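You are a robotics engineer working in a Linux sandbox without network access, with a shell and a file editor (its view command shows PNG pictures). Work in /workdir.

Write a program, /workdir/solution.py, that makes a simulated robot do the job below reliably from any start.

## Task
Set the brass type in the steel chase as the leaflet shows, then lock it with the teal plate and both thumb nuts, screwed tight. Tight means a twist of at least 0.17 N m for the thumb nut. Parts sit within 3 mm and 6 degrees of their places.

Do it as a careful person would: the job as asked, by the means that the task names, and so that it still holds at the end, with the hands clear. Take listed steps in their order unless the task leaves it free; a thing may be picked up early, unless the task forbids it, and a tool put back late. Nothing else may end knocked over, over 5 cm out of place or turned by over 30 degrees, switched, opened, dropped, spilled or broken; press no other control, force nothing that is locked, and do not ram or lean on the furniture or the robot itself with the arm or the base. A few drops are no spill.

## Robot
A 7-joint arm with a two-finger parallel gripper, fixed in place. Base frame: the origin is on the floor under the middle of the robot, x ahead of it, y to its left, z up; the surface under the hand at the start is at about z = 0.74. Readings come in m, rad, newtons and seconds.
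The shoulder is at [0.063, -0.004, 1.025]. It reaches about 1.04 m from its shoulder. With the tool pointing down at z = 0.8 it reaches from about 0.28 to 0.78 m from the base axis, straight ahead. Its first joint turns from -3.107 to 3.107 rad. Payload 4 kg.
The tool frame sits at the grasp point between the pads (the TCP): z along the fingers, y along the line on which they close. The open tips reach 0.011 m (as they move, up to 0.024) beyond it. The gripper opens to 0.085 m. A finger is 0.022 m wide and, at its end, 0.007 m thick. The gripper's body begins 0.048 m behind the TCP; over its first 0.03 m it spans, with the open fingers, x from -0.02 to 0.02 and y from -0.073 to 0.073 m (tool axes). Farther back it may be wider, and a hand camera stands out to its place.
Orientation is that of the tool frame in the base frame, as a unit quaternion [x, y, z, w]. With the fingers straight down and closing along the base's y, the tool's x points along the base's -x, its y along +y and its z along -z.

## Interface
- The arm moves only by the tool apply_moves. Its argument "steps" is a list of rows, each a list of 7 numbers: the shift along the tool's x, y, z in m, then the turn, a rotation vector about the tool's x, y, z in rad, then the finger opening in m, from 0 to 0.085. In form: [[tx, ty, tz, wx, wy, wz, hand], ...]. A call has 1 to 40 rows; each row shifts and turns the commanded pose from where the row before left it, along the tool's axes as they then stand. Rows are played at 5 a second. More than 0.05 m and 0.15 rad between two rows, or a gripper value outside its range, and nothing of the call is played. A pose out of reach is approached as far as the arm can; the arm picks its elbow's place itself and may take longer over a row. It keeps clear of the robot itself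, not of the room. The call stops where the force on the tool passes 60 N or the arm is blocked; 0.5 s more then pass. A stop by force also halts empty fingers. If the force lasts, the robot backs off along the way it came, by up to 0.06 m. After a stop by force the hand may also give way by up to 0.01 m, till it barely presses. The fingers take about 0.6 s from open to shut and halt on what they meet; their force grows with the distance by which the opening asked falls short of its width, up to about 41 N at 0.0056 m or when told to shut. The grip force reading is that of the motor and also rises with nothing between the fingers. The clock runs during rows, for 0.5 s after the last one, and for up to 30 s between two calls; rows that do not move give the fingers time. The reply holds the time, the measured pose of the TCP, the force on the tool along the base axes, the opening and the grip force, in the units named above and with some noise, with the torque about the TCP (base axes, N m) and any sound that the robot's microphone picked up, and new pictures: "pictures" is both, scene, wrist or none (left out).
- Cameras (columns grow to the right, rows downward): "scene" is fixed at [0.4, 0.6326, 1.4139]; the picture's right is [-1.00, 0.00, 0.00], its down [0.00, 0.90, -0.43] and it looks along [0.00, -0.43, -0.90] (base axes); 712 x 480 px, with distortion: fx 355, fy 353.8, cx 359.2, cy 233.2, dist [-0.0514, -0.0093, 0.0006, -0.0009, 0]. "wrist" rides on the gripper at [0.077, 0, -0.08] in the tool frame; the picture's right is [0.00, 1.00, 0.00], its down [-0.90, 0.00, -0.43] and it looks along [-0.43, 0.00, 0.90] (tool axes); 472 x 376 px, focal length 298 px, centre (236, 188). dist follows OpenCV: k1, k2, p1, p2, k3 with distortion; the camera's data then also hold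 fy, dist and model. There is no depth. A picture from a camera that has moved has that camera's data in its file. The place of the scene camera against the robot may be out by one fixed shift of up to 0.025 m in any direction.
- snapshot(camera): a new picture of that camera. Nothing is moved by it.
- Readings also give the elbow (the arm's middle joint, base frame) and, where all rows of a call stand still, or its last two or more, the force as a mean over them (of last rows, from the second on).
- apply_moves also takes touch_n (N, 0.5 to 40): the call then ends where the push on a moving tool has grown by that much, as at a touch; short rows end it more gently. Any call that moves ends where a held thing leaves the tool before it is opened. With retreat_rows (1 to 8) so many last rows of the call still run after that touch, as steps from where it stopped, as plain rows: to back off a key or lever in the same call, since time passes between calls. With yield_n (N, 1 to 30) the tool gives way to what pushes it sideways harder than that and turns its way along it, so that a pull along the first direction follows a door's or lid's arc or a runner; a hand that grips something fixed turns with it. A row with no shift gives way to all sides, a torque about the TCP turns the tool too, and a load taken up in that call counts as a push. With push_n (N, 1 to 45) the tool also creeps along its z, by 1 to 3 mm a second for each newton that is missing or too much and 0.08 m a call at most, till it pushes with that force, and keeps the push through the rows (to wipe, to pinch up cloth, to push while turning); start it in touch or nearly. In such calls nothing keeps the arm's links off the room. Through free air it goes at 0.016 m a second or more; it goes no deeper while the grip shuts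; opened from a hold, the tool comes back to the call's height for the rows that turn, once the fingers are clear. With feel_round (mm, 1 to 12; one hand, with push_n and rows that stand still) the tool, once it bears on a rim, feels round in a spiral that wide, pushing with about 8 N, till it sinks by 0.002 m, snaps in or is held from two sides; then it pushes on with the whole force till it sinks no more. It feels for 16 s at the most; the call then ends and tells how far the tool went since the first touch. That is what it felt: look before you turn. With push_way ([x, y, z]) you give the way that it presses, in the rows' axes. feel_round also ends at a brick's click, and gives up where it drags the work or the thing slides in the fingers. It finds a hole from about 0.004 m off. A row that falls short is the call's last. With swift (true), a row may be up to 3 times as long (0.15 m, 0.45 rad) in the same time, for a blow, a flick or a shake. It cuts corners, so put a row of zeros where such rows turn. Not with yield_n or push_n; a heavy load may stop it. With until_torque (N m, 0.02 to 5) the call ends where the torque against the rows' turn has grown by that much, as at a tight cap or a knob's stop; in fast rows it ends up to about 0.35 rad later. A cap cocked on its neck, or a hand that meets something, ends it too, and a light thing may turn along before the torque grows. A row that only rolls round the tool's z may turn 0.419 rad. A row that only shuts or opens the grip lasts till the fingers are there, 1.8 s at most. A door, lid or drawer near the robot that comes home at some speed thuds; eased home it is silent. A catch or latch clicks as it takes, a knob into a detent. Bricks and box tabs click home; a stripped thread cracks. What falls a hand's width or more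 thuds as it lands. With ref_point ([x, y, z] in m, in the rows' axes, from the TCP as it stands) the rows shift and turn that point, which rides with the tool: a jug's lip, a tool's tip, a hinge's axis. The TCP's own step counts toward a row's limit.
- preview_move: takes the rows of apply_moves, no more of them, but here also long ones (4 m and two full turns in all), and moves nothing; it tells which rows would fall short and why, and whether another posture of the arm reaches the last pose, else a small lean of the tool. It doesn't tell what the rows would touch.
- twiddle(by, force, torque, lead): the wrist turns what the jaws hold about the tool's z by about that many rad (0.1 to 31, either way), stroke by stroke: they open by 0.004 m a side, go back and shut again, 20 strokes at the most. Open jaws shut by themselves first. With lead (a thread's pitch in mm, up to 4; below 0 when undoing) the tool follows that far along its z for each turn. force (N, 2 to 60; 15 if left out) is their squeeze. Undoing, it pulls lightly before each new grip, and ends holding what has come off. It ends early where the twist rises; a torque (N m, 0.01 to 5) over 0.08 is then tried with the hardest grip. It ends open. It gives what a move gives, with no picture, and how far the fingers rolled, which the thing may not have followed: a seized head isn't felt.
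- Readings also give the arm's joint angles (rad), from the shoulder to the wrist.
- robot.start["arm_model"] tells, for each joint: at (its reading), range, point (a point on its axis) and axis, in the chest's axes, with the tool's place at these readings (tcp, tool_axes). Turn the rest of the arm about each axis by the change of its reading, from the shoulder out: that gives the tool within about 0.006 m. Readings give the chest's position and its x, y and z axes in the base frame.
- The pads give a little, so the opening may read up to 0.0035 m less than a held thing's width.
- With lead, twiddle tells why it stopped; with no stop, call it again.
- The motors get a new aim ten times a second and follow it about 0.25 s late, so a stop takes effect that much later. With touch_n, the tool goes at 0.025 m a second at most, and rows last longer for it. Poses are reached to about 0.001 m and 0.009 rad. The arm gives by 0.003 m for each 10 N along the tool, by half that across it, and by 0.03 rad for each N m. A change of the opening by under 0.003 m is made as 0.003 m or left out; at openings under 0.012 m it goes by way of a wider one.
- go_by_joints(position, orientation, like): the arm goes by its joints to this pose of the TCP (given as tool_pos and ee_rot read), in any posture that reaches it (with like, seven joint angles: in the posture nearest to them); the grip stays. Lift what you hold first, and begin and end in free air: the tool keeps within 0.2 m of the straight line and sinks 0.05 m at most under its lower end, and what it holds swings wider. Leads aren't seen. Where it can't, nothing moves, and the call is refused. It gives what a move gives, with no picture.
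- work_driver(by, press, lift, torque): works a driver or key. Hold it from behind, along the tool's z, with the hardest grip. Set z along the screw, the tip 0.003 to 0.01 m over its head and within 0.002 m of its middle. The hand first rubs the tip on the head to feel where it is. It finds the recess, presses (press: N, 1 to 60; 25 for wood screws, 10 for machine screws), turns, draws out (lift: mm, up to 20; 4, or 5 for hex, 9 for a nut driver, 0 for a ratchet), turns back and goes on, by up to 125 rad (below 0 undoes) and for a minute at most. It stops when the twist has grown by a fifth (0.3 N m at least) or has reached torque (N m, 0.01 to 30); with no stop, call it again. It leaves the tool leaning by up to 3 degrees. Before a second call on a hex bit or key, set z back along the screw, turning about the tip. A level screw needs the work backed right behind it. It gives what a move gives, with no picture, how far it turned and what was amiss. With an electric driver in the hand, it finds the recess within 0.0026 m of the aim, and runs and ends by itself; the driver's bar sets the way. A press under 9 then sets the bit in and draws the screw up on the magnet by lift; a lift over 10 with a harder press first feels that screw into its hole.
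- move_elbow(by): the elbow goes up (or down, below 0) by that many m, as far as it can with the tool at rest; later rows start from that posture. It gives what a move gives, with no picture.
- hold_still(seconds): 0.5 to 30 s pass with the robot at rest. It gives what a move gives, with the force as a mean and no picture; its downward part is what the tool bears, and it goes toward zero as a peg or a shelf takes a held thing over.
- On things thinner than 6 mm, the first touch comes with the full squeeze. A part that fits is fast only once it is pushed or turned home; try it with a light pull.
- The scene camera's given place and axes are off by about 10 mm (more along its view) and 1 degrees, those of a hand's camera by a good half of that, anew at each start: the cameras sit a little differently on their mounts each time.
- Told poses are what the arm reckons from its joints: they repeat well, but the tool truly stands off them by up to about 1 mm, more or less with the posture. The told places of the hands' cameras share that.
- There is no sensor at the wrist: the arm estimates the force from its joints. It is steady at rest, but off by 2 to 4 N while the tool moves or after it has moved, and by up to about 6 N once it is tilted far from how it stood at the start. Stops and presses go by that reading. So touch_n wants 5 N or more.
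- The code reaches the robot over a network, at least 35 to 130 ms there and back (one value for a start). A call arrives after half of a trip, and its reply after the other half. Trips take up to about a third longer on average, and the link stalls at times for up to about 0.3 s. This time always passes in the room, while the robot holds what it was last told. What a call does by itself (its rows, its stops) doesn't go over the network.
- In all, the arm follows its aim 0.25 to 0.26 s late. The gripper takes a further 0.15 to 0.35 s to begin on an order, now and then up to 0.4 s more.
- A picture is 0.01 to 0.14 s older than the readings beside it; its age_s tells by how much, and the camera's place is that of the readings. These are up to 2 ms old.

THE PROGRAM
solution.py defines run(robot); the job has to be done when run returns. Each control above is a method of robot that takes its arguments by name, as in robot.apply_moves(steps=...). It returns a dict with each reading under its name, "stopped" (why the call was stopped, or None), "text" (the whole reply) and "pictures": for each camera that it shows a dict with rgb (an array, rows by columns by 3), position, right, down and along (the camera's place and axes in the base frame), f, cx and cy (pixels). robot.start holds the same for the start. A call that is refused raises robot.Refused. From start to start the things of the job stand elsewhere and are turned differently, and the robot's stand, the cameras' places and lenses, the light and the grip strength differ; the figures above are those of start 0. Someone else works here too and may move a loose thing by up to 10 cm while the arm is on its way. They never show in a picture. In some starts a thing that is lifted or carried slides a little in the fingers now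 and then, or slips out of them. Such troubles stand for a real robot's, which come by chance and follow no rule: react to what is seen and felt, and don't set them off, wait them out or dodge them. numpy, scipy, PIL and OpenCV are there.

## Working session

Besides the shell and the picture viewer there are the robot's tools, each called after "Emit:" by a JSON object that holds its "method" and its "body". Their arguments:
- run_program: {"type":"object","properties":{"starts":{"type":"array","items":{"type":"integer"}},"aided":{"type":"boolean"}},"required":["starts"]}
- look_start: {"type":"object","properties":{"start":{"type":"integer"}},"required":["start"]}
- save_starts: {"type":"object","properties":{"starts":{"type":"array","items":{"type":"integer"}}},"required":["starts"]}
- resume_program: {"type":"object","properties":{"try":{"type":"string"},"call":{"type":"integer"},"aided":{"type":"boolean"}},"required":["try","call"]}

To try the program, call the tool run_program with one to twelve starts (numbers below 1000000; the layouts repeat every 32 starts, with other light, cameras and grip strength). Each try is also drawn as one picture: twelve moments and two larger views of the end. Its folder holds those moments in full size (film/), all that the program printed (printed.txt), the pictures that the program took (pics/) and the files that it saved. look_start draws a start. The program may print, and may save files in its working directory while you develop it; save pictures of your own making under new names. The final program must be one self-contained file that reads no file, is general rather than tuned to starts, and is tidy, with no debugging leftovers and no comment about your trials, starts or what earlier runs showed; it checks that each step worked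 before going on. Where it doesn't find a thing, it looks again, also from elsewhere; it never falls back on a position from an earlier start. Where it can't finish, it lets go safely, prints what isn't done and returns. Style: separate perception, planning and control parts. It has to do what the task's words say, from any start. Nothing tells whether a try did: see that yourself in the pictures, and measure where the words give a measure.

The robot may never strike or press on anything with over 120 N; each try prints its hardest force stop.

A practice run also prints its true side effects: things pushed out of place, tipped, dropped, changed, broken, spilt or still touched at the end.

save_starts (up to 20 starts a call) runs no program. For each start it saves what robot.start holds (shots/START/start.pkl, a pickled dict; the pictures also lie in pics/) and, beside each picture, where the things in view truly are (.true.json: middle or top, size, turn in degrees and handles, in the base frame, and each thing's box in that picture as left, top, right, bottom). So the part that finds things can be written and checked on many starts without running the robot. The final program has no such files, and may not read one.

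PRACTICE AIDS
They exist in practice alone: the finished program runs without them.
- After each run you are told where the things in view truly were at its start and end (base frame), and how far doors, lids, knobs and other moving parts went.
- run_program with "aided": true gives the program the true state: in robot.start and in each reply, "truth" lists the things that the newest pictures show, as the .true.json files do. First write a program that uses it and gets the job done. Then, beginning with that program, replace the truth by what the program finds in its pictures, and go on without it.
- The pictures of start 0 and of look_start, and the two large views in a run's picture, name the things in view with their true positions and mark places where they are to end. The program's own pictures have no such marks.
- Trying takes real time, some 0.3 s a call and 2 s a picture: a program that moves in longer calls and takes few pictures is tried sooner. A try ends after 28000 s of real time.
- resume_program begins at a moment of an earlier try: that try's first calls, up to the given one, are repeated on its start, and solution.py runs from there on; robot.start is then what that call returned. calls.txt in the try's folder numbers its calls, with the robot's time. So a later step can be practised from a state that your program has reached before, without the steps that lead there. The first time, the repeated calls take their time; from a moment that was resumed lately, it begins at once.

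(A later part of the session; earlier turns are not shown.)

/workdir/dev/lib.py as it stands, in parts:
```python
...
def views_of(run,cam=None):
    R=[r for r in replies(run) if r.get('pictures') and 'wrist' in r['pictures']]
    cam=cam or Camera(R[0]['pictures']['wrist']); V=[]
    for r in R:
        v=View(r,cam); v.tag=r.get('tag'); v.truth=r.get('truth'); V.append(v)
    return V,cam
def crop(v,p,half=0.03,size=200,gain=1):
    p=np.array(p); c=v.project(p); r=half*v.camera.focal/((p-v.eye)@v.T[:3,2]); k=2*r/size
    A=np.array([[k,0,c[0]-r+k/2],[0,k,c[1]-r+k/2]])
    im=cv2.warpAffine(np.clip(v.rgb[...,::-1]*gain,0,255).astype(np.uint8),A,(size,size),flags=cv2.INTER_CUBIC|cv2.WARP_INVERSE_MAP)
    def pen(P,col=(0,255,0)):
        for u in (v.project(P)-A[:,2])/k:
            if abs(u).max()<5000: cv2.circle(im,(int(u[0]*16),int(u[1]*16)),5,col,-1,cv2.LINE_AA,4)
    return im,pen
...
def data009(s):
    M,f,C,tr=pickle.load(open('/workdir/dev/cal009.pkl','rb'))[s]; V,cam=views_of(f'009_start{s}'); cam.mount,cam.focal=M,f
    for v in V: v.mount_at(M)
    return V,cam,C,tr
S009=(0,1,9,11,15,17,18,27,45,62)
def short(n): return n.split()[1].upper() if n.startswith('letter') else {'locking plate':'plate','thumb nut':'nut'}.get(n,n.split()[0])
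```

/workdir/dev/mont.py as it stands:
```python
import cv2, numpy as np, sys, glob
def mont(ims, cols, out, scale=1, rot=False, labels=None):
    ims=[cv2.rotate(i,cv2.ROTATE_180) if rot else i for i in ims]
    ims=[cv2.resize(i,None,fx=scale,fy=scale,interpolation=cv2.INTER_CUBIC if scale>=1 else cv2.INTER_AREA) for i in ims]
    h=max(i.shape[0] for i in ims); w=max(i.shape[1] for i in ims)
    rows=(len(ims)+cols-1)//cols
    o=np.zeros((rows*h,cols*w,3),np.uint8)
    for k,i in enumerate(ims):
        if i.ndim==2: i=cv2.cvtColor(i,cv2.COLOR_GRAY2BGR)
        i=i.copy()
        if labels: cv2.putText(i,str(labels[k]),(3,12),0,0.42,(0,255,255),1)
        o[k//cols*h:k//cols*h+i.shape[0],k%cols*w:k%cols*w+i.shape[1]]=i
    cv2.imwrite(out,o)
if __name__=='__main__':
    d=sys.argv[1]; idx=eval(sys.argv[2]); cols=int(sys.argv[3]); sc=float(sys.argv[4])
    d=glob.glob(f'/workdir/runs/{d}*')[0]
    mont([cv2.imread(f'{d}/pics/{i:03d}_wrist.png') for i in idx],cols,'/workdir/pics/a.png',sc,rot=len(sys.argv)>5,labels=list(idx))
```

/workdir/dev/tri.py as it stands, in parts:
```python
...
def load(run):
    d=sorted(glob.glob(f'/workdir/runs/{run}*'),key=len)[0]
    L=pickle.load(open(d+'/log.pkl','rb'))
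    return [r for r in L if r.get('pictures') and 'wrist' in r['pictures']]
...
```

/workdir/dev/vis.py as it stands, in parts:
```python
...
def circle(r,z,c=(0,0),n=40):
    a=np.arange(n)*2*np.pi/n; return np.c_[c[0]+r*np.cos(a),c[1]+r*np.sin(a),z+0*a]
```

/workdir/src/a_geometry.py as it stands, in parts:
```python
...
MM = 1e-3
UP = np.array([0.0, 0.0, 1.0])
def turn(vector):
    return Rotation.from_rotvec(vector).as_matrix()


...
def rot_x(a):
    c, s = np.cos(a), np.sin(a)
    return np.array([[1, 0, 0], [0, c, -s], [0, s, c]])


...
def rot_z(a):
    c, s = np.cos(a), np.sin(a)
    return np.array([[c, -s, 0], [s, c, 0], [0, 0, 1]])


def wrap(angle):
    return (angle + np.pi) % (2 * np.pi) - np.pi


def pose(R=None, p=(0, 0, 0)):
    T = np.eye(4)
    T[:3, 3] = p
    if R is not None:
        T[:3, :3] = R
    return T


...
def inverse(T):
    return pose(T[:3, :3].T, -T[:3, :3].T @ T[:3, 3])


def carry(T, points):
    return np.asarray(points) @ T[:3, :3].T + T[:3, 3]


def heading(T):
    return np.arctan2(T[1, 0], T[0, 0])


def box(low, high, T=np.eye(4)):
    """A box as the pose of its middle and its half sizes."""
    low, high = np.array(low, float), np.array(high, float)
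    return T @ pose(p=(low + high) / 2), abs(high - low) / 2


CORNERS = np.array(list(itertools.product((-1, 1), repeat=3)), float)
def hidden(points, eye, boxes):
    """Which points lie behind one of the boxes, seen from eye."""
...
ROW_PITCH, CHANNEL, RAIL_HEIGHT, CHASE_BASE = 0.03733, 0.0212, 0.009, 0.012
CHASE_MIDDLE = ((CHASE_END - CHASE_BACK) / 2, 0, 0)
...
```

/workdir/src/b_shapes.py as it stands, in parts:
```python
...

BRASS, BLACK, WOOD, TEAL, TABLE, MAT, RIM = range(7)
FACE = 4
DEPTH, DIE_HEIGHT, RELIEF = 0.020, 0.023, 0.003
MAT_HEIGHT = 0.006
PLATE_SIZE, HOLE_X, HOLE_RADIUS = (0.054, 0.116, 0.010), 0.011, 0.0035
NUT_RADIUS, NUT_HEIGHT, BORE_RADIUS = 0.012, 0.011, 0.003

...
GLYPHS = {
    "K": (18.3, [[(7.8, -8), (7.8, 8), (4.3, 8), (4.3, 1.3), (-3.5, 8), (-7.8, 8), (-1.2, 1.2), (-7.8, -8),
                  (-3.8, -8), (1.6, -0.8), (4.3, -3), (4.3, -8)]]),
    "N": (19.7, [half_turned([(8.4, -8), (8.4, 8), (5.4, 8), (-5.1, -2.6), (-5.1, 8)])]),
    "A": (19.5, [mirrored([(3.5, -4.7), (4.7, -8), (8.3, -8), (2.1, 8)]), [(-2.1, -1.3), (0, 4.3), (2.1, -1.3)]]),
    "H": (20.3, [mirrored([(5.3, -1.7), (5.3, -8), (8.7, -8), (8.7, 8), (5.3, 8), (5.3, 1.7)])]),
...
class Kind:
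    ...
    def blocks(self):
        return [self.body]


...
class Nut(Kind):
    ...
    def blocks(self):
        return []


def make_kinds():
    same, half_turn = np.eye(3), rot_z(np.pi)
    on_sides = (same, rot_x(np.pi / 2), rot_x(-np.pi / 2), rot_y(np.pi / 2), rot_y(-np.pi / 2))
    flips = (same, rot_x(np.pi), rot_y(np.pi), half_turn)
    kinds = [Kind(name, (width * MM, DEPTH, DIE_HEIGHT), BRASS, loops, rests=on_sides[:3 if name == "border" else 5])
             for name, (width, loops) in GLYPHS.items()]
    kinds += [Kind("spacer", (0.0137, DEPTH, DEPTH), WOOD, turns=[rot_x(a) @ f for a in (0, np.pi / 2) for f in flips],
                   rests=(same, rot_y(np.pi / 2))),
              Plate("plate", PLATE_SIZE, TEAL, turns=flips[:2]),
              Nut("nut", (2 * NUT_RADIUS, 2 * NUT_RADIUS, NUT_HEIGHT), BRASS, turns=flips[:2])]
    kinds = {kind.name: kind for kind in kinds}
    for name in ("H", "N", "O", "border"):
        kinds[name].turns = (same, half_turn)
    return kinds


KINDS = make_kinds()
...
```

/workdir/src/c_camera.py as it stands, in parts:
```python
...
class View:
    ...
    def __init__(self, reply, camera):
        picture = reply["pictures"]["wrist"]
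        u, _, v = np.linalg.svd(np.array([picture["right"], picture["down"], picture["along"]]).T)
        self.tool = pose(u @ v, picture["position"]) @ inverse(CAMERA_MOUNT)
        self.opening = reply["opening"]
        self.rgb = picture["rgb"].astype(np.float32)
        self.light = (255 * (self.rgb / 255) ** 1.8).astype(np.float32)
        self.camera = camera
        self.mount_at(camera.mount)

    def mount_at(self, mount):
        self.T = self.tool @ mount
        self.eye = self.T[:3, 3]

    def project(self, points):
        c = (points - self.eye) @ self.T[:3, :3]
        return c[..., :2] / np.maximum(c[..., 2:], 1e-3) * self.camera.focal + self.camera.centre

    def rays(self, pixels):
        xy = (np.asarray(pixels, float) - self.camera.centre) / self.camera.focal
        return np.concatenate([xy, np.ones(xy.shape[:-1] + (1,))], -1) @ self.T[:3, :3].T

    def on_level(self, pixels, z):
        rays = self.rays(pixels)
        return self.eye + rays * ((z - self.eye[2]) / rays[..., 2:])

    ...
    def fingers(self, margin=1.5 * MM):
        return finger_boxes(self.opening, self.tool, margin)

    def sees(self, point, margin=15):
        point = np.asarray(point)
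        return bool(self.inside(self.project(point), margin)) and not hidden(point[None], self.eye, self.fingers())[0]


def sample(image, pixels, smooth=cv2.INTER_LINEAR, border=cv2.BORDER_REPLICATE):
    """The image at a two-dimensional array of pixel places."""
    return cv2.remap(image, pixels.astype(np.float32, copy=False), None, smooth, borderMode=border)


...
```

View /workdir/pics/a.png

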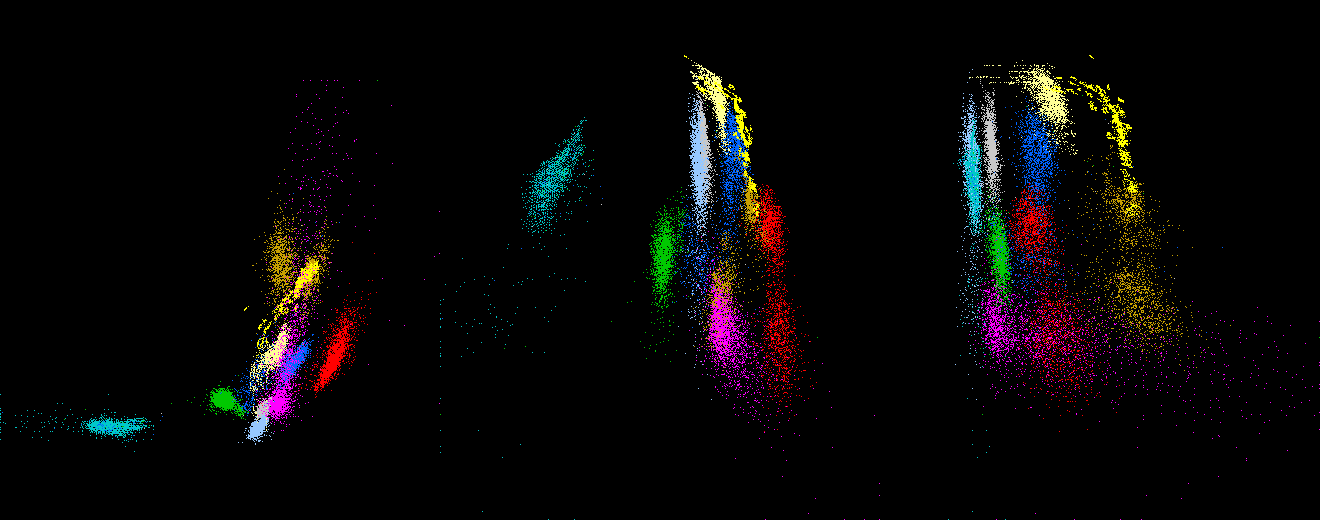

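```bash
cd /workdir/dev; python3 - <<'E'
import json
from collections import Counter
c=Counter()
for i in range(32):
    for t in json.load(open(f'/workdir/shots/{i}/pics/000_scene.true.json'))['things']:
        if t['tilt']>30:
            n=t['name'] if 'spacer' in t['name'] or 'border' in t['name'] else 'die'
            print(i,t['name'],t['tilt'],t['foot_top_z'],end=' | ') if n!='die' or t['tilt']!=90 or t['foot_top_z'][0]>.741 else None
            c[n,t['tilt']]+=1
print(c)
E
```

```text
13 border die 90 [0.74, 0.76] | 21 spacer block 90 [0.74, 0.76] | 27 spacer block 90 [0.74, 0.76] | 30 spacer block 90 [0.74, 0.754] | Counter({('die', 90): 31, ('spacer block', 90): 3, ('border die', 90): 1})
```

```bash
cd /workdir/dev; cat > t4.py <<'E'
from lib import *
ims=[];lab=[]
for s in (27,62):
    V,cam,C,tr=data009(s)
    for t in sorted([t for t in tr if 'spacer' in t['name']],key=lambda t:-t['tilt'])[:2]:
        p=np.array(t['centre']); W=sorted([v for v in V if v.sees(p)],key=lambda v:np.linalg.norm(v.eye-p))[:3]
        for v in W: ims.append(crop(v,p,.02,200,1.8)[0]); lab.append(f"{s} tilt{t['tilt']}")
cal=pickle.load(open('cal007.pkl','rb'))
for s in (0,13):
    V,cam=views_of(f'007_start{s}'); cam.focal=cal[s][1]
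    for v in V:
        v.mount_at(cal[s][0])
    for v in [v for v in V if isinstance(v.tag,dict) and 'spacer' in v.tag['name']][:3]:
        ims.append(crop(v,v.tag['centre'],.02,200,2.2)[0]); lab.append(f"{s} tilt{v.tag['tilt']}")
mont(ims,6,'/workdir/pics/a.png',labels=lab)
E
python3 t4.py
```

```text
(no output)
```

View /workdir/pics/a.png

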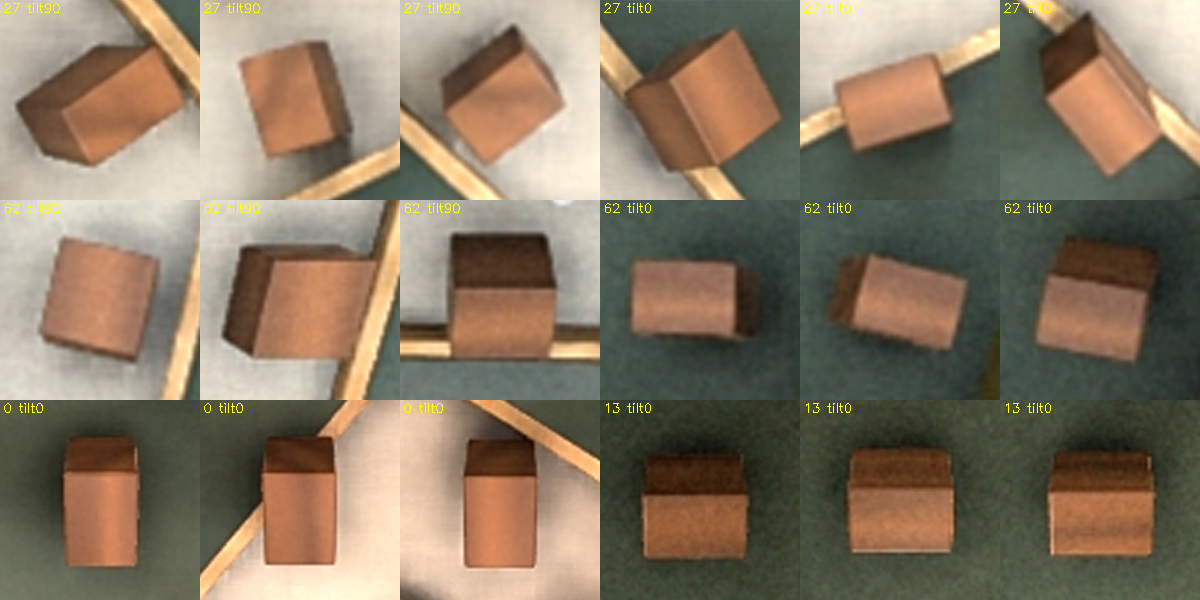

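```bash
cd /workdir/src; sed -i 's/^BRASS, BLACK, WOOD, TEAL, TABLE, MAT, RIM = range(7)$/BRASS, WOOD, TEAL, FACE, GLYPH, BLACK, TABLE, MAT, RIM = range(9)/; /^FACE = 4$/d' b_shapes.py
cat > d_bench.py <<'E'


# =============================================================================
# Perception: materials, the boards and the leaflet
# =============================================================================

# Material, weight, mean and spread of log(red / green), log(green / blue) and log(green),
# all taken relative to the table's colour.
COLOURS = (
    (TABLE, 3.0, (0.0, 0.01, -0.05), (0.025, 0.03, 0.25)), (TABLE, 1.0, (0.02, 0.03, -0.6), (0.035, 0.04, 0.22)),
    (TABLE, 1.0, (-0.03, -0.085, -0.3), (0.025, 0.03, 0.4)), (TABLE, 0.1, (-0.02, -0.04, 0.45), (0.04, 0.04, 0.1)),
    (MAT, 3.0, (-0.18, 0.045, -0.82), (0.045, 0.04, 0.27)),
    (RIM, 3.0, (0.13, 0.23, -0.1), (0.04, 0.05, 0.22)), (RIM, 1.0, (-0.02, 0.15, -0.5), (0.07, 0.06, 0.2)),
    (RIM, 1.0, (0.17, 0.25, -0.7), (0.06, 0.07, 0.25)),
    (BRASS, 1.0, (0.1, 0.66, -1.1), (0.06, 0.16, 0.28)), (BRASS, 1.0, (0.2, 0.6, -0.3), (0.04, 0.08, 0.25)),
    (BRASS, 0.5, (0.12, 0.52, 0.25), (0.05, 0.08, 0.13)),
    (GLYPH, 0.7, (0.06, 0.27, 0.3), (0.035, 0.06, 0.13)), (GLYPH, 0.4, (0.09, 0.28, -0.4), (0.04, 0.08, 0.4)),
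    (GLYPH, 0.1, (-0.03, 0.15, 0.47), (0.04, 0.07, 0.07)),
    (BLACK, 1.0, (0.07, 0.08, -1.38), (0.045, 0.1, 0.24)),
    (WOOD, 1.0, (0.31, 0.21, -0.62), (0.045, 0.055, 0.2)), (WOOD, 1.0, (0.34, 0.3, -1.4), (0.055, 0.09, 0.28)),
    (TEAL, 2.0, (-0.7, -0.07, -0.35), (0.12, 0.04, 0.27)), (TEAL, 1.0, (-0.6, 0.0, -1.2), (0.13, 0.1, 0.35)),
)

# How well a pixel of each material (rows) speaks for brass, wood, teal and a die's face (columns).
AGREEMENT = np.array([(1, -0.3, -0.5, 0.4), (-0.3, 1, -0.5, -0.3), (-1, -1, 1, -1), (0, 0, 0, 0),
                      (0.6, -0.3, -0.5, 1), (0, -0.1, -0.1, 1), (-1, -1, -1, -1), (-1, -1, -1, -1),
                      (-1, -1, -1, -1)], np.float32)


def table_colour(views):
    pixels = np.vstack([v.rgb[::6, ::6].reshape(-1, 3) for v in views])
    return np.median(pixels[pixels[:, 1] > np.percentile(pixels[:, 1], 45)], axis=0)


def materials(view, near_rim):
    """For each pixel, how likely each material is."""
    logs = np.log((cv2.GaussianBlur(view.rgb, (0, 0), 0.5) + 4) / (view.camera.table_colour + 4))
    features = (logs[..., 0] - logs[..., 1], logs[..., 1] - logs[..., 2], logs[..., 1])
    odds = np.zeros((len(AGREEMENT),) + logs.shape[:2], np.float32)
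    for material, weight, means, spreads in COLOURS:
        closeness = 1 / (1 + sum(((f - m) / s) ** 2 for f, m, s in zip(features, means, spreads)) / 8)
        odds[material] += np.square(closeness * closeness * closeness) * float(weight / np.prod(spreads))
    odds[RIM] *= near_rim
    return odds / (odds.sum(0) + 0.02)


def paint(view, image, points, value, grow=0):
    """Fill the outline of these points."""
    ahead = (points - view.eye) @ view.T[:3, 2] > 0.005
    if ahead.sum() > 2:
        hull = cv2.convexHull((np.clip(view.project(points[ahead]), -2000, 2000) * 16).astype(np.int32))
        cv2.fillConvexPoly(image, hull, value, shift=4)
        if grow:
            cv2.polylines(image, [hull], True, value, 2 * grow, shift=4)


def box_points(shape):
    T, half = shape
    steps = np.array(list(itertools.product(np.linspace(-1, 1, 5), repeat=3)))
    return carry(T, steps * half)


class Bench:
    """The table round the chase, with the two boards and the leaflet on it."""

    FRONT, BACK, SIDE = 0.222, 0.32, 0.59

    def __init__(self, chase, leaflet):
        self.chase, self.leaflet = chase, leaflet
        self.middle = carry(chase, CHASE_MIDDLE)
        self.table = chase[2, 3] - CHASE_BASE
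        self.low = self.middle[:2] - (self.FRONT, self.SIDE)
        self.high = self.middle[:2] + (self.BACK, self.SIDE)
        self.boards = []

    def grid(self, cell, z, around=None, radius=0.0):
        low, high = self.low, self.high
        if around is not None:
            low, high = np.maximum(low, around[:2] - radius), np.minimum(high, around[:2] + radius)
        x, y = np.meshgrid(*[np.arange(a, b, cell) for a, b in zip(low, high)])
        return np.stack([x, y, np.full(x.shape, z)], -1).astype(np.float32)

    def ground(self, points):
        """The height of the table or board under the points."""
        z = np.full(np.shape(points)[:-1], self.table)
        for T, half in self.boards:
            z[(abs(carry(inverse(T), points)[..., :2]) < half[:2]).all(-1)] = self.table + MAT_HEIGHT
        return z

    def open_pixels(self, view):
        """Where the picture shows the table and what lies on it."""
        rows, columns = view.rgb.shape[:2]
        pixels = np.indices((columns, rows), np.float32).T
        spots = view.on_level(pixels, self.table + 0.01)[..., :2]
        mask = ((spots > self.low) & (spots < self.high)).all(-1).astype(np.uint8)
        for shape in view.fingers() + self.leaflet:
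            paint(view, mask, box_points(shape), 0)
        return mask.astype(np.float32)

    def rim_pixels(self, view):
        near = np.full(view.rgb.shape[:2], 0.0 if self.boards else 1.0, np.float32)
        for T, half in self.boards:
            for axis, side in itertools.product((0, 1), (-1, 1)):
                low, high = -half - 1.5 * MM, half + 1.5 * MM
                low[axis], high[axis] = side * (half[axis] - 5.5 * MM), side * (half[axis] + 1.5 * MM)
                paint(view, near, box_points(box(low, high, T)), 1.0)
        return near

    def find_boards(self, views):
        self.boards = []
        grid = self.grid(MM, self.table + MAT_HEIGHT)
        total, count = np.zeros((2,) + grid.shape[:2], np.float32)
        for view in views:
            pixels, seen = view.project(grid), self.open_pixels(view)
            total += sample(materials(view, 1.0)[MAT] * seen, pixels, border=cv2.BORDER_CONSTANT)
            count += sample(seen, pixels, border=cv2.BORDER_CONSTANT)
        green = cv2.morphologyEx((total > 0.5 * count + 0.01).astype(np.uint8), cv2.MORPH_OPEN, np.ones((7, 7)))
        _, labels, stats, _ = cv2.connectedComponentsWithStats(green)
        for label in 1 + np.nonzero(stats[1:, cv2.CC_STAT_AREA] > 8000)[0]:
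            middle, size, degrees = cv2.minAreaRect(grid[labels == label][:, :2] / np.float32(MM))
            half = np.array(size) * MM / 2 + 4 * MM
            T = pose(rot_z(np.radians(degrees)), (middle[0] * MM, middle[1] * MM, self.table))
            self.boards.append(box((*-half, 0), (*half, MAT_HEIGHT), T))

    def prepare(self, view):
        """Give the view its maps of agreement with the parts' materials."""
        if not hasattr(view, "agreement"):
            view.seen = self.open_pixels(view)
            view.shares = materials(view, self.rim_pixels(view))
            view.agreement = np.tensordot(AGREEMENT.T, view.shares, 1)
        return view


def raised_points(views):
    """Points of printed detail that two views agree on."""
    sift = cv2.SIFT_create()
    features = [sift.detectAndCompute(v.rgb[..., 1].astype(np.uint8), None) for v in views]
    found = [np.zeros((0, 3))]
    for (a, (keys_a, marks_a)), (b, (keys_b, marks_b)) in itertools.combinations(zip(views, features), 2):
        if min(len(keys_a), len(keys_b)) < 2 or np.linalg.norm(a.eye - b.eye) < 0.06:
            continue
        pairs = [m for m, n in cv2.BFMatcher().knnMatch(marks_a, marks_b, k=2) if m.distance < 0.8 * n.distance]
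        if not pairs:
            continue
        ra, rb = a.rays([keys_a[m.queryIdx].pt for m in pairs]), b.rays([keys_b[m.trainIdx].pt for m in pairs])
        normal = np.cross(ra, rb)
        size = (normal * normal).sum(1) + 1e-12
        depth = (np.cross(b.eye - a.eye, rb) * normal).sum(1) / size
        good = (abs(normal @ (b.eye - a.eye)) / np.sqrt(size) < 1.5 * MM) & (depth > 0.1) & (depth < 0.8) & (size > 0.02)
        found.append((a.eye + depth[:, None] * ra)[good])
    return np.vstack(found)


def find_leaflet(views, table):
    """The leaflet as a thin leaning box, in a list that is empty if none stands there."""
    points = raised_points(views)
    points = points[points[:, 2] > table + 0.02]
    if len(points) < 25:
        return []
    best = np.zeros(len(points), bool)
    for a, b, c in np.random.default_rng(0).choice(points, (400, 3)):
        normal = np.cross(b - a, c - a)
        on_plane = abs((points - a) @ normal) < 3 * MM * np.linalg.norm(normal)
        if on_plane.sum() > best.sum() and abs(normal[2]) < 0.9 * np.linalg.norm(normal):
            best = on_plane
    if best.sum() < 25:
        return []
    middle = points[best].mean(0)
    normal = np.linalg.svd(points[best] - middle, full_matrices=False)[2][2]
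    normal *= np.sign(normal[2])
    across = np.cross(UP, normal) / np.hypot(*normal[:2])
    upward = np.cross(normal, across)
    T = pose(np.c_[across, upward, normal], middle - upward * (middle[2] - table) / upward[2])
    spread = carry(inverse(T), points[best])
    left, right = np.sort(spread[:, 0])[[1, -2]]
    return [box((left - 0.03, 0, -0.01), (right + 0.03, 0.33, 2 * MM), T)]
E
cd ../dev; cat > t5.py <<'E'
from lib import *
ims=[]
for s in S009:
    V,cam,C,tr=data009(s); t=time.time()
    O=[v for v in V if v.tag in('over','tall')]; Sv=[v for v in V if v.tag=='survey']
    cam.table_colour=table_colour(Sv)
    L=find_leaflet(O,C[2,3]-CHASE_BASE); B=Bench(C,L); t1=time.time(); B.find_boards(Sv)
    T,h=L[0]; print(s,cam.table_colour,'leaf',carry(T,[0,-h[1],0])-B.middle,(2*h[0]).round(3),np.degrees([np.arccos(T[2,2]),heading(T)]).round(1),[(2000*b[1][:2]).round() for b in B.boards],round(t1-t,1),round(time.time()-t1,1))
    for v in (O[3],O[6]):
        im=v.rgb[...,::-1].astype(np.uint8).copy(); m=B.open_pixels(v); im[m==0]=im[m==0]*[1,.6,1]; ims.append(im)
mont(ims[:12],4,'/workdir/pics/a.png',.7)
E
python3 t5.py
```

```text
0 [149. 128. 111.] leaf [ 0.19   0.027 -0.014] 0.406 [ 60.4 -84.1] [array([237., 206.]), array([176., 226.])] 0.9 1.9
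1 [155. 151. 139.] leaf [ 0.19  -0.025 -0.014] 0.453 [ 60.4 -81.7] [array([236., 206.]), array([226., 177.])] 0.8 2.3
9 [163. 153. 138.] leaf [ 0.184  0.064 -0.014] 0.388 [ 60.3 -94.3] [array([207., 237.]), array([227., 177.])] 0.8 1.7
11 [176. 167. 156.] leaf [ 0.195  0.054 -0.014] 0.405 [ 60.  -90.7] [array([207., 236.]), array([226., 177.])] 0.8 1.7
15 [146. 137. 128.] leaf [ 0.213 -0.008 -0.014] 0.457 [ 60.2 -92.2] [array([206., 236.]), array([176., 226.])] 0.8 1.7
17 [166. 160. 141.] leaf [ 0.206  0.008 -0.014] 0.448 [ 60.1 -89.9] [array([237., 207.]), array([177., 226.])] 0.6 1.5
18 [157. 160. 144.] leaf [ 0.201  0.088 -0.014] 0.441 [ 60.  -93.1] [array([237., 207.]), array([177., 226.])] 0.5 1.5
27 [154. 152. 142.] leaf [ 0.216  0.003 -0.014] 0.452 [  60.2 -101. ] [array([236., 206.]), array([176., 226.])] 0.7 1.6
45 [146. 146. 134.] leaf [ 0.207 -0.014 -0.014] 0.442 [ 60.5 -88. ] [array([237., 206.]), array([176., 227.])] 0.5 2.1
62 [130. 126. 118.] leaf [ 0.161  0.084 -0.014] 0.446 [ 60.2 -88.9] [array([237., 206.]), array([226., 176.])] 0.8 1.4
```

View /workdir/pics/a.png

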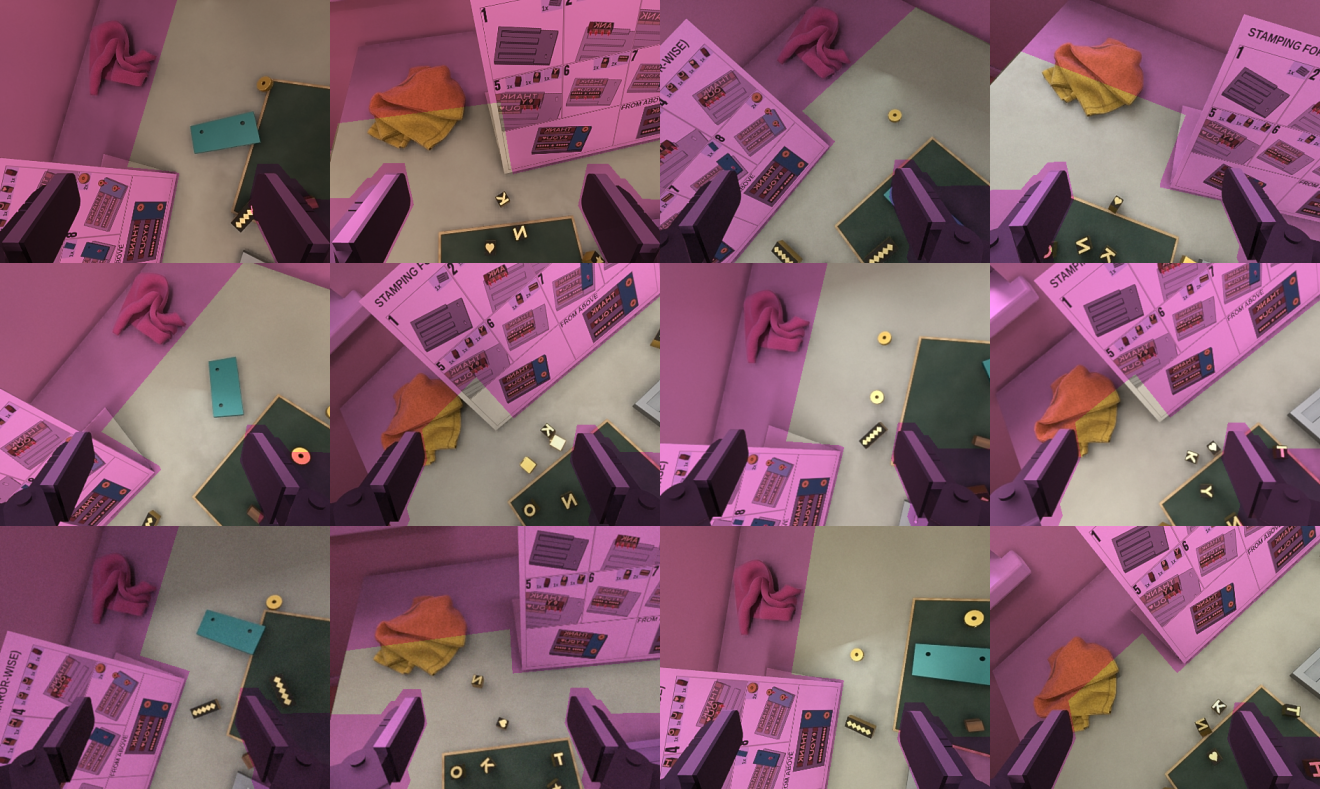

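```bash
cd /workdir/src; python3 - <<'E'
s=open('d_bench.py').read()
s=s.replace("    return [box((left - 0.03, 0, -0.01), (right + 0.03, 0.33, 2 * MM), T)]","    margin = max(0.02, LEAFLET_WIDTH - 0.01 - (right - left))\n    return [box((left - margin, 0, -0.01), (right + margin, LEAFLET_HEIGHT, 2 * MM), T)]")
s=s.replace("view.shares = materials(view, self.rim_pixels(view))\n            view.agreement = np.tensordot(AGREEMENT.T, view.shares, 1)","view.agreement = np.tensordot(AGREEMENT.T, materials(view, self.rim_pixels(view)), 1)")
open('d_bench.py','w').write(s)
s=open('b_shapes.py').read()
s=s.replace("MAT_HEIGHT = 0.006\n","MAT_HEIGHT = 0.006\nLEAFLET_WIDTH, LEAFLET_HEIGHT = 0.43, 0.33\n")
s=s.replace("rests=on_sides[:3 if name == \"border\" else 5])","rests=on_sides[:4 if name == \"border\" else 6])").replace("on_sides = (same, rot_x(np.pi / 2),","on_sides = (same, rot_x(np.pi), rot_x(np.pi / 2),")
open('b_shapes.py','w').write(s)
E
cat > e_parts.py <<'E'


# =============================================================================
# Perception: finding the parts
# =============================================================================

class Part:
    """A part where it was last seen. A die whose glyph was not legible has only a stand-in kind."""

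    def __init__(self, kind, T, score=0.0, known=True):
        self.kind, self.T, self.score, self.known = kind, T, score, known

    @property
    def p(self):
        return self.T[:3, 3]

    @property
    def box(self):
        return self.T, self.kind.half

    @property
    def corners(self):
        return carry(self.T, CORNERS * self.kind.half)

    def poses(self):
        """All the poses that look the same."""
        return [self.T @ pose(R) for R in self.kind.turns]

    @property
    def tilt(self):
        return min(np.arccos(np.clip(T[2, 2], -1, 1)) for T in self.poses())


class Evidence:
    """The agreement maps of a view, without the pixels that known things account for."""

    def __init__(self, view, bench):
        self.view = bench.prepare(view)
        self.free = view.seen.copy()
        self.stack = None

    def account_for(self, part):
        paint(self.view, self.free, part.corners, 0.0)
        self.stack = None

    def maps(self):
        """All maps in one tall image with blank borders; its second channel marks usable pixels."""
        if self.stack is None:
            both = np.stack([self.view.agreement * self.free, np.broadcast_to(self.free, self.view.agreement.shape)], -1)
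            self.stack = np.vstack(np.pad(both, ((0, 0), (1, 1), (1, 1), (0, 0))))
        return self.stack

    def partness(self):
        return np.dstack([self.view.agreement.max(0) * self.free, self.free])


def project_many(view, points, Rs, ps):
    """The pixels of a shape's points for many poses at once."""
    R = (view.T[:3, :3].T @ Rs).astype(np.float32)
    t = ((ps - view.eye) @ view.T[:3, :3]).astype(np.float32)
    c = R @ points.T.astype(np.float32) + t[:, :, None]
    scale = np.float32(view.camera.focal) / np.maximum(c[:, 2], 1e-3)
    return c[:, 0] * scale + np.float32(view.camera.centre[0]), c[:, 1] * scale + np.float32(view.camera.centre[1])


def skin_scores(skin, Rs, ps, evidence):
    """For each pose: the area that agrees with the pictures less that which does not, and the area seen."""
    points, normals, areas, kinds = skin
    sums = np.zeros((len(Rs), 2))
    for e in evidence:
        rows, columns = e.free.shape
        to_eye = np.einsum("bji,bj->bi", Rs, e.view.eye - ps)
        facing = to_eye @ normals.T / np.linalg.norm(to_eye, axis=1, keepdims=True)
        front = facing.max(0) > 0
        u, v = project_many(e.view, points[front], Rs, ps)
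        v = np.clip(v + 1, 0, rows + 1) + (kinds[front] * (rows + 2)).astype(np.float32)
        values = cv2.remap(e.maps(), np.clip(u + 1, 0, columns + 1), v, cv2.INTER_LINEAR)
        weights = np.clip(facing[:, front], 0, None) * areas[front] / np.linalg.norm(e.view.eye - ps[0])
        sums += (weights[:, None] @ values)[:, 0]
    return sums.T


def climb(score, T, spread, rounds=7, count=160):
    """Search round a pose for the highest score; spread gives the shifts and turns to begin with."""
    random = np.random.default_rng(0)
    mean, root = np.zeros(6), np.diag(spread)
    for _ in range(rounds):
        steps = mean + random.standard_normal((count, 6)) @ root
        steps[0] = mean
        scores = score(turn(steps[:, 3:]) @ T[:3, :3], T[:3, 3] + steps[:, :3])
        best = steps[np.argsort(-scores)[:count // 7]]
        root = np.linalg.cholesky(0.75 * np.cov(best.T) + 0.25 * root.T @ root + 1e-14 * np.eye(6)).T
        mean = best.mean(0)
    T = pose(turn(mean[3:]) @ T[:3, :3], T[:3, 3] + mean[:3])
    return T, float(score(T[None, :3, :3], T[None, :3, 3])[0])


def spread_of(length, angle):
    return np.array([length] * 3 + [angle] * 3)


class GlyphMatch:
    """Correlates a die's glyph, as it would look from each view near a given pose, with the pictures."""

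    CELL = 0.6 * MM

    def __init__(self, kind, T, evidence):
        self.terms = []
        nx, ny = (kind.half[:2] / self.CELL).astype(int)
        x, y = np.meshgrid(np.arange(-nx, nx + 1) * self.CELL, np.arange(-ny, ny + 1) * self.CELL)
        points = np.stack([x, y, np.full(x.shape, kind.half[2])], -1)
        for e in evidence:
            to_eye = carry(inverse(T), e.view.eye) - kind.half[2] * UP
            distance = np.linalg.norm(to_eye)
            if to_eye[2] < 0.4 * distance:
                continue
            lag = to_eye[:2] / to_eye[2] * RELIEF
            top, middle, foot = [self.stencil(kind, x.shape, k * lag) for k in (0, 0.5, 1)]
            look = np.maximum(top, 0.25 * np.maximum(middle, foot))
            look = cv2.GaussianBlur(look, (0, 0), 0.6 * distance / e.view.camera.focal / self.CELL)
            used = (abs(points[..., :2] - lag) < kind.half[:2] - 0.7 * MM).all(-1) | (top > 0.5)
            pixels = e.view.project(carry(T, points))
            clear = sample(e.free, pixels, border=cv2.BORDER_CONSTANT) > 0.9
            if (clear & used).sum() > 0.7 * used.sum():
                used &= clear
                look = look[used] - look[used].mean()
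                weight = used.sum() * self.CELL ** 2 * to_eye[2] / distance ** 2
                self.terms.append((e.view, points[used], look / np.linalg.norm(look), weight))
        self.weight = sum(term[3] for term in self.terms)

    @classmethod
    def stencil(cls, kind, shape, offset):
        fine = np.zeros((shape[0] * 4, shape[1] * 4), np.uint8)
        middle = np.array(fine.shape[::-1]) / 2 - 0.5
        loops = [(((np.array(loop) * MM + offset) * 4 / cls.CELL + middle) * 16).astype(np.int32) for loop in kind.glyph]
        cv2.fillPoly(fine, loops, 255, shift=4)
        return cv2.resize(fine, shape[::-1], interpolation=cv2.INTER_AREA).astype(np.float32) / 255

    def __call__(self, Rs, ps):
        total = np.zeros(len(Rs))
        for view, points, look, weight in self.terms:
            values = cv2.remap(view.light, *project_many(view, points, Rs, ps), cv2.INTER_LINEAR)
            values -= values.mean(1, keepdims=True)
            total += weight * (values @ look) / (np.linalg.norm(values, axis=1) + 1e-6)
        return total / max(self.weight, 1e-9)


def polish(kind, T, evidence, spread, rounds=6):
    """The best pose near T by colours and glyph. Returns it, its score and the glyph's correlation."""
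    match = GlyphMatch(kind, T, evidence) if kind.glyph else None
    weight = 2.0 * match.weight if match else 0.0

    def score(Rs, ps):
        total = skin_scores(kind.fine_skin, Rs, ps, evidence)[0]
        return total + weight * (match(Rs, ps) - 0.6) if weight else total

    T, value = climb(score, T, spread, rounds, 100)
    return T, value, float(match(T[None, :3, :3], T[None, :3, 3])[0]) if weight else None


def read_die(stand_in, T, evidence):
    """Tell which die this is and which way its glyph points, where a view shows its face."""
    names = ["border"] if stand_in.name == "border" else [name for name in GLYPHS if name != "border"]
    steps = np.array(list(itertools.product(np.arange(-2, 3) * 1.2 * MM, np.arange(-2, 3) * 1.2 * MM, (-0.2, -0.1, 0, 0.1, 0.2))))
    spins = turn(steps[:, 2:] * UP)
    facing = sorted(evidence, key=lambda e: -T[:3, 2] @ (e.view.eye - T[:3, 3]) / np.sum((e.view.eye - T[:3, 3]) ** 2))
    readings = []
    for name in names:
        kind = KINDS[name]
        for quarter in range(0, 4 // len(kind.turns), 2 if name == "border" else 1):
            start = T @ pose(rot_z(quarter * np.pi / 2))
            match = GlyphMatch(kind, start, facing[:2])
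            if match.terms:
                Rs, ps = start[:3, :3] @ spins, carry(start, steps * (1, 1, 0))
                scores = match(Rs, ps)
                readings.append((scores.max(), kind, pose(Rs[scores.argmax()], ps[scores.argmax()])))
    readings.sort(key=lambda reading: -reading[0])
    fits = [(kind, *polish(kind, start, evidence, spread_of(0.8 * MM, 0.06)))
            for score, kind, start in readings[:4] if score > max(0.5, readings[0][0] - 0.15)]
    fits = [fit for fit in fits if fit[3] is not None and fit[3] > 0.7]
    if not fits:
        return None
    kind, T, score, _ = max(fits, key=lambda fit: fit[2])
    return Part(kind, T, score)


def rough_poses(kind, rest, spot, evidence, bench):
    """The best of many poses in which a kind of part could rest near a spot."""
    reach = 0.012 if max(kind.size) < 0.03 else 0.024
    offsets = np.linspace(-reach, reach, 7) * (1, 0.6)[kind.name != "border"]
    yaws = np.radians(np.arange(0, 360 if kind.glyph and rest[2, 2] ** 2 < 0.5 else 180, 15))[:1 if kind.name == "nut" else None]
    steps = np.array(list(itertools.product(offsets, offsets, yaws)))
    ps = spot * (1, 1, 0) + steps * (1, 1, 0)
    ps[:, 2] = bench.ground(ps) + abs(rest[2]) @ kind.half
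    Rs = turn(steps[:, 2:] * UP) @ rest
    scores = skin_scores(kind.coarse_skin, Rs, ps, evidence)[0]
    return scores.max(), pose(Rs[scores.argmax()], ps[scores.argmax()])


def identify(spot, evidence, bench):
    """The part that best explains the colours round a spot."""
    guesses = [(*rough_poses(KINDS[name], rest, spot, evidence, bench), KINDS[name])
               for name in ("K", "border", "spacer", "nut", "plate") for rest in KINDS[name].rests]
    guesses.sort(key=lambda guess: -guess[0])
    fits = []
    for score, T, kind in guesses[:6]:
        if score > max(0.5 * guesses[0][0], 0):
            spread = spread_of(0.012 * max(kind.size) ** 0.4, 0.003 / max(kind.size))
            spread[3:5] = 0.003 / min(kind.size[:2])
            fits.append((kind, *climb(lambda Rs, ps: skin_scores(kind.coarse_skin, Rs, ps, evidence)[0], T, spread)))
    parts = []
    for kind, T, score in sorted(fits, key=lambda fit: -fit[2])[:3]:
        if score < 0.8 * max(fit[2] for fit in fits):
            break
        part = read_die(kind, T, evidence) if kind.glyph else None
        if part is None:
            T, score, _ = polish(kind, T, evidence, spread_of(MM, 0.05))
            part = Part(kind, T, score, known=not kind.glyph or kind.name == "border")
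        parts.append(part)
    return max(parts, key=lambda part: part.score, default=None)


def agreement_of(part, evidence):
    """How well the part's outline is filled with its colours, from -1 to 1."""
    good, seen = skin_scores(part.kind.fine_skin, part.T[None, :3, :3], part.p[None], evidence)
    return float(good[0] / (seen[0] + 1e-9))


def nearest_evidence(evidence, point, count=5):
    seeing = [e for e in evidence if e.view.sees(point, 5)]
    return sorted(seeing, key=lambda e: np.linalg.norm(e.view.eye - point))[:count]


def find_parts(views, bench, known=(), around=None, radius=0.0):
    """The parts that the views show, other than the known ones; all over the bench or round a point."""
    evidence = [Evidence(view, bench) for view in views]
    for e, part in itertools.product(evidence, known):
        e.account_for(part)
    grid = bench.grid(2 * MM, bench.table + 0.014, around, radius)
    pixels = [e.view.project(grid).astype(np.float32) for e in evidence]

    def partness():
        sums = sum(sample(e.partness(), p, border=cv2.BORDER_CONSTANT) for e, p in zip(evidence, pixels))
        return cv2.GaussianBlur(sums[..., 0] / (sums[..., 1] + 0.3), (0, 0), 1.5)

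    too_big = cv2.morphologyEx((partness() > -0.3).astype(np.uint8), cv2.MORPH_OPEN, np.ones((31, 31)))
    untried = 1 - cv2.dilate(too_big, np.ones((9, 9)))
    parts = []
    for _ in range(45):
        _, strength, _, (i, j) = cv2.minMaxLoc(partness() * untried)
        if strength < 0.2:
            break
        cv2.circle(untried, (i, j), 4, 0, -1)
        near = nearest_evidence(evidence, grid[j, i])
        part = identify(grid[j, i].astype(float), near, bench) if len(near) > 1 else None
        if part is not None and agreement_of(part, near) > 0.5:
            parts.append(part)
            for e in evidence:
                e.account_for(part)
    return parts
E
sed -i 's/self.light = (255 \* (self.rgb \/ 255) \*\* 1.8).astype(np.float32)/self.light = np.minimum(self.rgb[..., 0], self.rgb[..., 1]) ** np.float32(1.5)/' c_camera.py
cd ../dev; cat >> lib.py <<'E'
def bench009(s):
    V,cam,C,tr=data009(s); O=[v for v in V if v.tag in('over','tall')]; Sv=[v for v in V if v.tag=='survey']
    cam.table_colour=table_colour(Sv); B=Bench(C,find_leaflet(O,C[2,3]-CHASE_BASE)); B.find_boards(Sv)
    return V,Sv,B,tr
def show_part(part,v,size=150,gain=1.3):
    im,pen=crop(v,part.p,max(.024,max(part.kind.size)*.65),size,gain); P=carry(part.T,part.kind.edges[0])
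    pen(P[~hidden(P,v.eye,[box(a,b,part.T) for a,b in part.kind.blocks()])]); return im
def compare(parts,tr,verbose=True):
    left=list(parts); out=[]
    for t in tr:
        n=short(t['name']); c=np.array(t['centre']); p=min(parts,key=lambda p:np.linalg.norm(p.p-c)); d=(p.p-c)*1000
        if np.linalg.norm(d)>10: out.append(f'MISSING {n} {c}'); continue
        if p in left: left.remove(p)
        yaw=min(abs(np.degrees(wrap(heading(T)-np.radians(t['yaw'])))) for T in p.poses() ); tl=np.degrees(p.tilt)
        bad=(p.known and p.kind.name!=n) or (not p.known and t['tilt']<45) or np.abs(d).max()>1.7 or (t['tilt']<45 and yaw>4) or abs(tl-t['tilt'])>5
        if bad or verbose>1: out.append(f"{n}->{p.kind.name}{'' if p.known else '?'} d{d.round(1)} yaw {yaw:.0f} tilt {tl:.0f}/{t['tilt']}")
    return out,left
E
cat > t6.py <<'E'
from lib import *
for s in eval(sys.argv[1]):
    V,Sv,B,tr=bench009(s); t=time.time(); parts=find_parts(Sv+[v for v in V if v.tag=='chase'][1:6],B); t=time.time()-t
    out,left=compare(parts,tr); print(s,'%.0fs'%t,len(parts),[p.kind.name+'%d'%np.degrees(p.tilt) for p in left],*out,sep=' | ')
    pickle.dump([(p.kind.name,p.T,p.known) for p in parts],open(f'parts{s}.pkl','wb'))
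    mont([show_part(p,min((v for v in Sv if v.sees(p.p,5)),key=lambda v:np.linalg.norm(v.eye-p.p))) for p in parts],8,f'/workdir/pics/p{s}.png',labels=[p.kind.name+('' if p.known else '?')+' %d'%np.degrees(p.tilt) for p in parts])
E
python3 t6.py 0,
```

```text
0 | 12s | 20 | ['plate4', 'border0', 'nut19', 'nut30'] | spacer->spacer d[-0.6  0.  -2. ] yaw 1 tilt 1/0 | T->K? d[-2.2 -0.1 -0.1] yaw 166 tilt 92/90 | spacer->spacer d[-0.4  0.3 -1.7] yaw 1 tilt 3/0 | heart->heart d[-0.2  0.  -2. ] yaw 0 tilt 2/0 | U->K? d[-1.8 -0.2 -2.9] yaw 90 tilt 114/90
```

View /workdir/pics/p0.png

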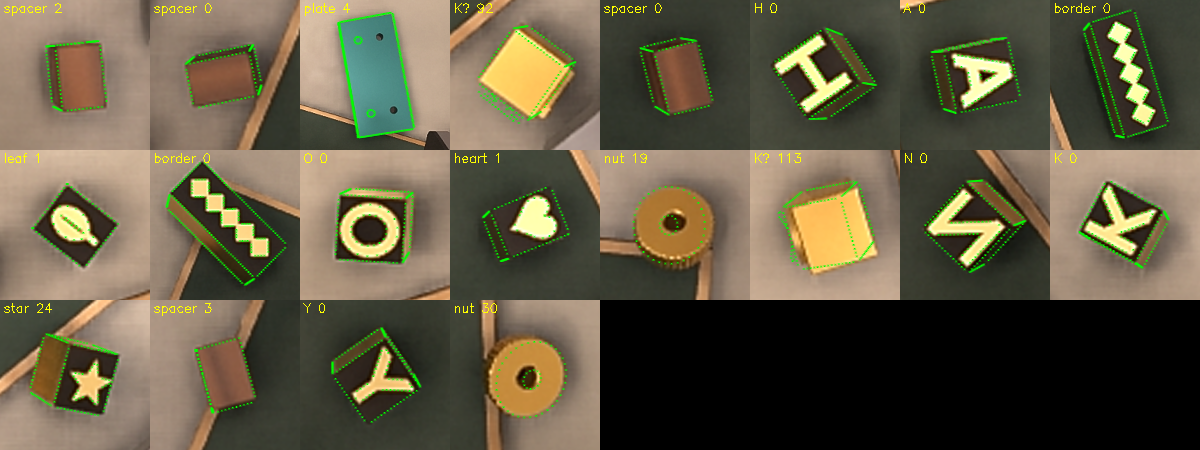

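```bash
cd /workdir/dev; sed -i 's/NUT_RADIUS, NUT_HEIGHT, BORE_RADIUS = 0.012, 0.011, 0.003/NUT_RADIUS, NUT_HEIGHT, BORE_RADIUS = 0.013, 0.011, 0.0035/' ../src/b_shapes.py
export OMP_NUM_THREADS=1; (python3 t6.py 0,1,9,11,15 > o1.txt & python3 t6.py 17,18,27,45,62 > o2.txt; wait); cat o1.txt o2.txt | sed -E 's/\| (spacer->spacer|[A-Za-z]+->[A-Za-z]+) d\[ *-?[01]\.[0-9]* +-?[01]\.[0-9]* +-[12]\.[0-9]* *\] yaw [0-3] tilt [0-4]\/0 ?//g'
```

```text
0 | 13s | 20 | ['plate4', 'border0', 'K163', 'nut6'] | T->K? d[-2.2 -0.1 -0.1] yaw 166 tilt 92/90 | U->K? d[-1.8 -0.2 -2.9] yaw 90 tilt 114/90
1 | 14s | 20 | ['plate1', 'border1', 'K90', 'K103'] | A->K? d[-0.3  0.7 -1.7] yaw 89 tilt 105/90 | H->K? d[-0.3  1.4  1.1] yaw 86 tilt 108/90 | heart->heart d[-0.4 -0.4 -2.1] yaw 1 tilt 20/22 
9 | 18s | 20 | ['plate6', 'nut12', 'K84', 'border1'] | T->K? d[-0.7  1.  -2.4] yaw 1 tilt 177/90 | heart->K? d[ 1.2  0.9 -1.8] yaw 1 tilt 107/90 | Y->K? d[ 0.9  0.7 -2. ] yaw 141 tilt 111/90 
11 | 15s | 20 | ['plate2', 'K76', 'K88', 'border2'] | spacer->spacer d[-1.2  1.  -3.1] yaw 1 tilt 1/0 | N->N d[-0.5  0.1 -3.3] yaw 0 tilt 1/0 | A->A d[-0.7  0.3 -3.7] yaw 0 tilt 1/0 | spacer->spacer d[-0.9  0.5 -3.7] yaw 0 tilt 19/21 | O->O d[-1.1 -0.4 -2.2] yaw 2 tilt 16/12 | star->K? d[-0.2  1.7 -1.9] yaw 1 tilt 110/90
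15 | 16s | 19 | ['plate8', 'K125', 'border1', 'K99'] | MISSING leaf [0.599 0.432 0.758] | spacer->spacer d[-0.3 -0.3 -1.9] yaw 0 tilt 6/0 
17 | 13s | 20 | ['plate4', 'nut8', 'border1', 'K80'] | star->K? d[ 0.3  0.5 -1. ] yaw 1 tilt 173/90
18 | 15s | 20 | ['plate3', 'border5', 'nut11', 'K109'] | U->K? d[-1.8  0.3 -2.1] yaw 73 tilt 106/90
27 | 18s | 20 | ['plate1', 'plate9', 'border1', 'K80', 'K100'] | spacer->spacer d[-0.7  0.2 -0.6] yaw 1 tilt 1/90 | MISSING heart [0.687 0.446 0.752] | U->U d[-0.5 -0.2 -2.1] yaw 1 tilt 25/26 
45 | 15s | 20 | ['plate4', 'border0', 'K169', 'K94'] | K->K? d[ 1.1 -0.6 -1.4] yaw 89 tilt 113/90 | N->K? d[ 0.3 -0.7 -2.4] yaw 86 tilt 114/90 | border->border d[-0.5 -2.4 -0.9] yaw 1 tilt 107/90
62 | 14s | 21 | ['plate1', 'border8', 'plate7', 'K168', 'K168'] | U->U d[-0.4  0.4 -1.8] yaw 1 tilt 18/14 
```

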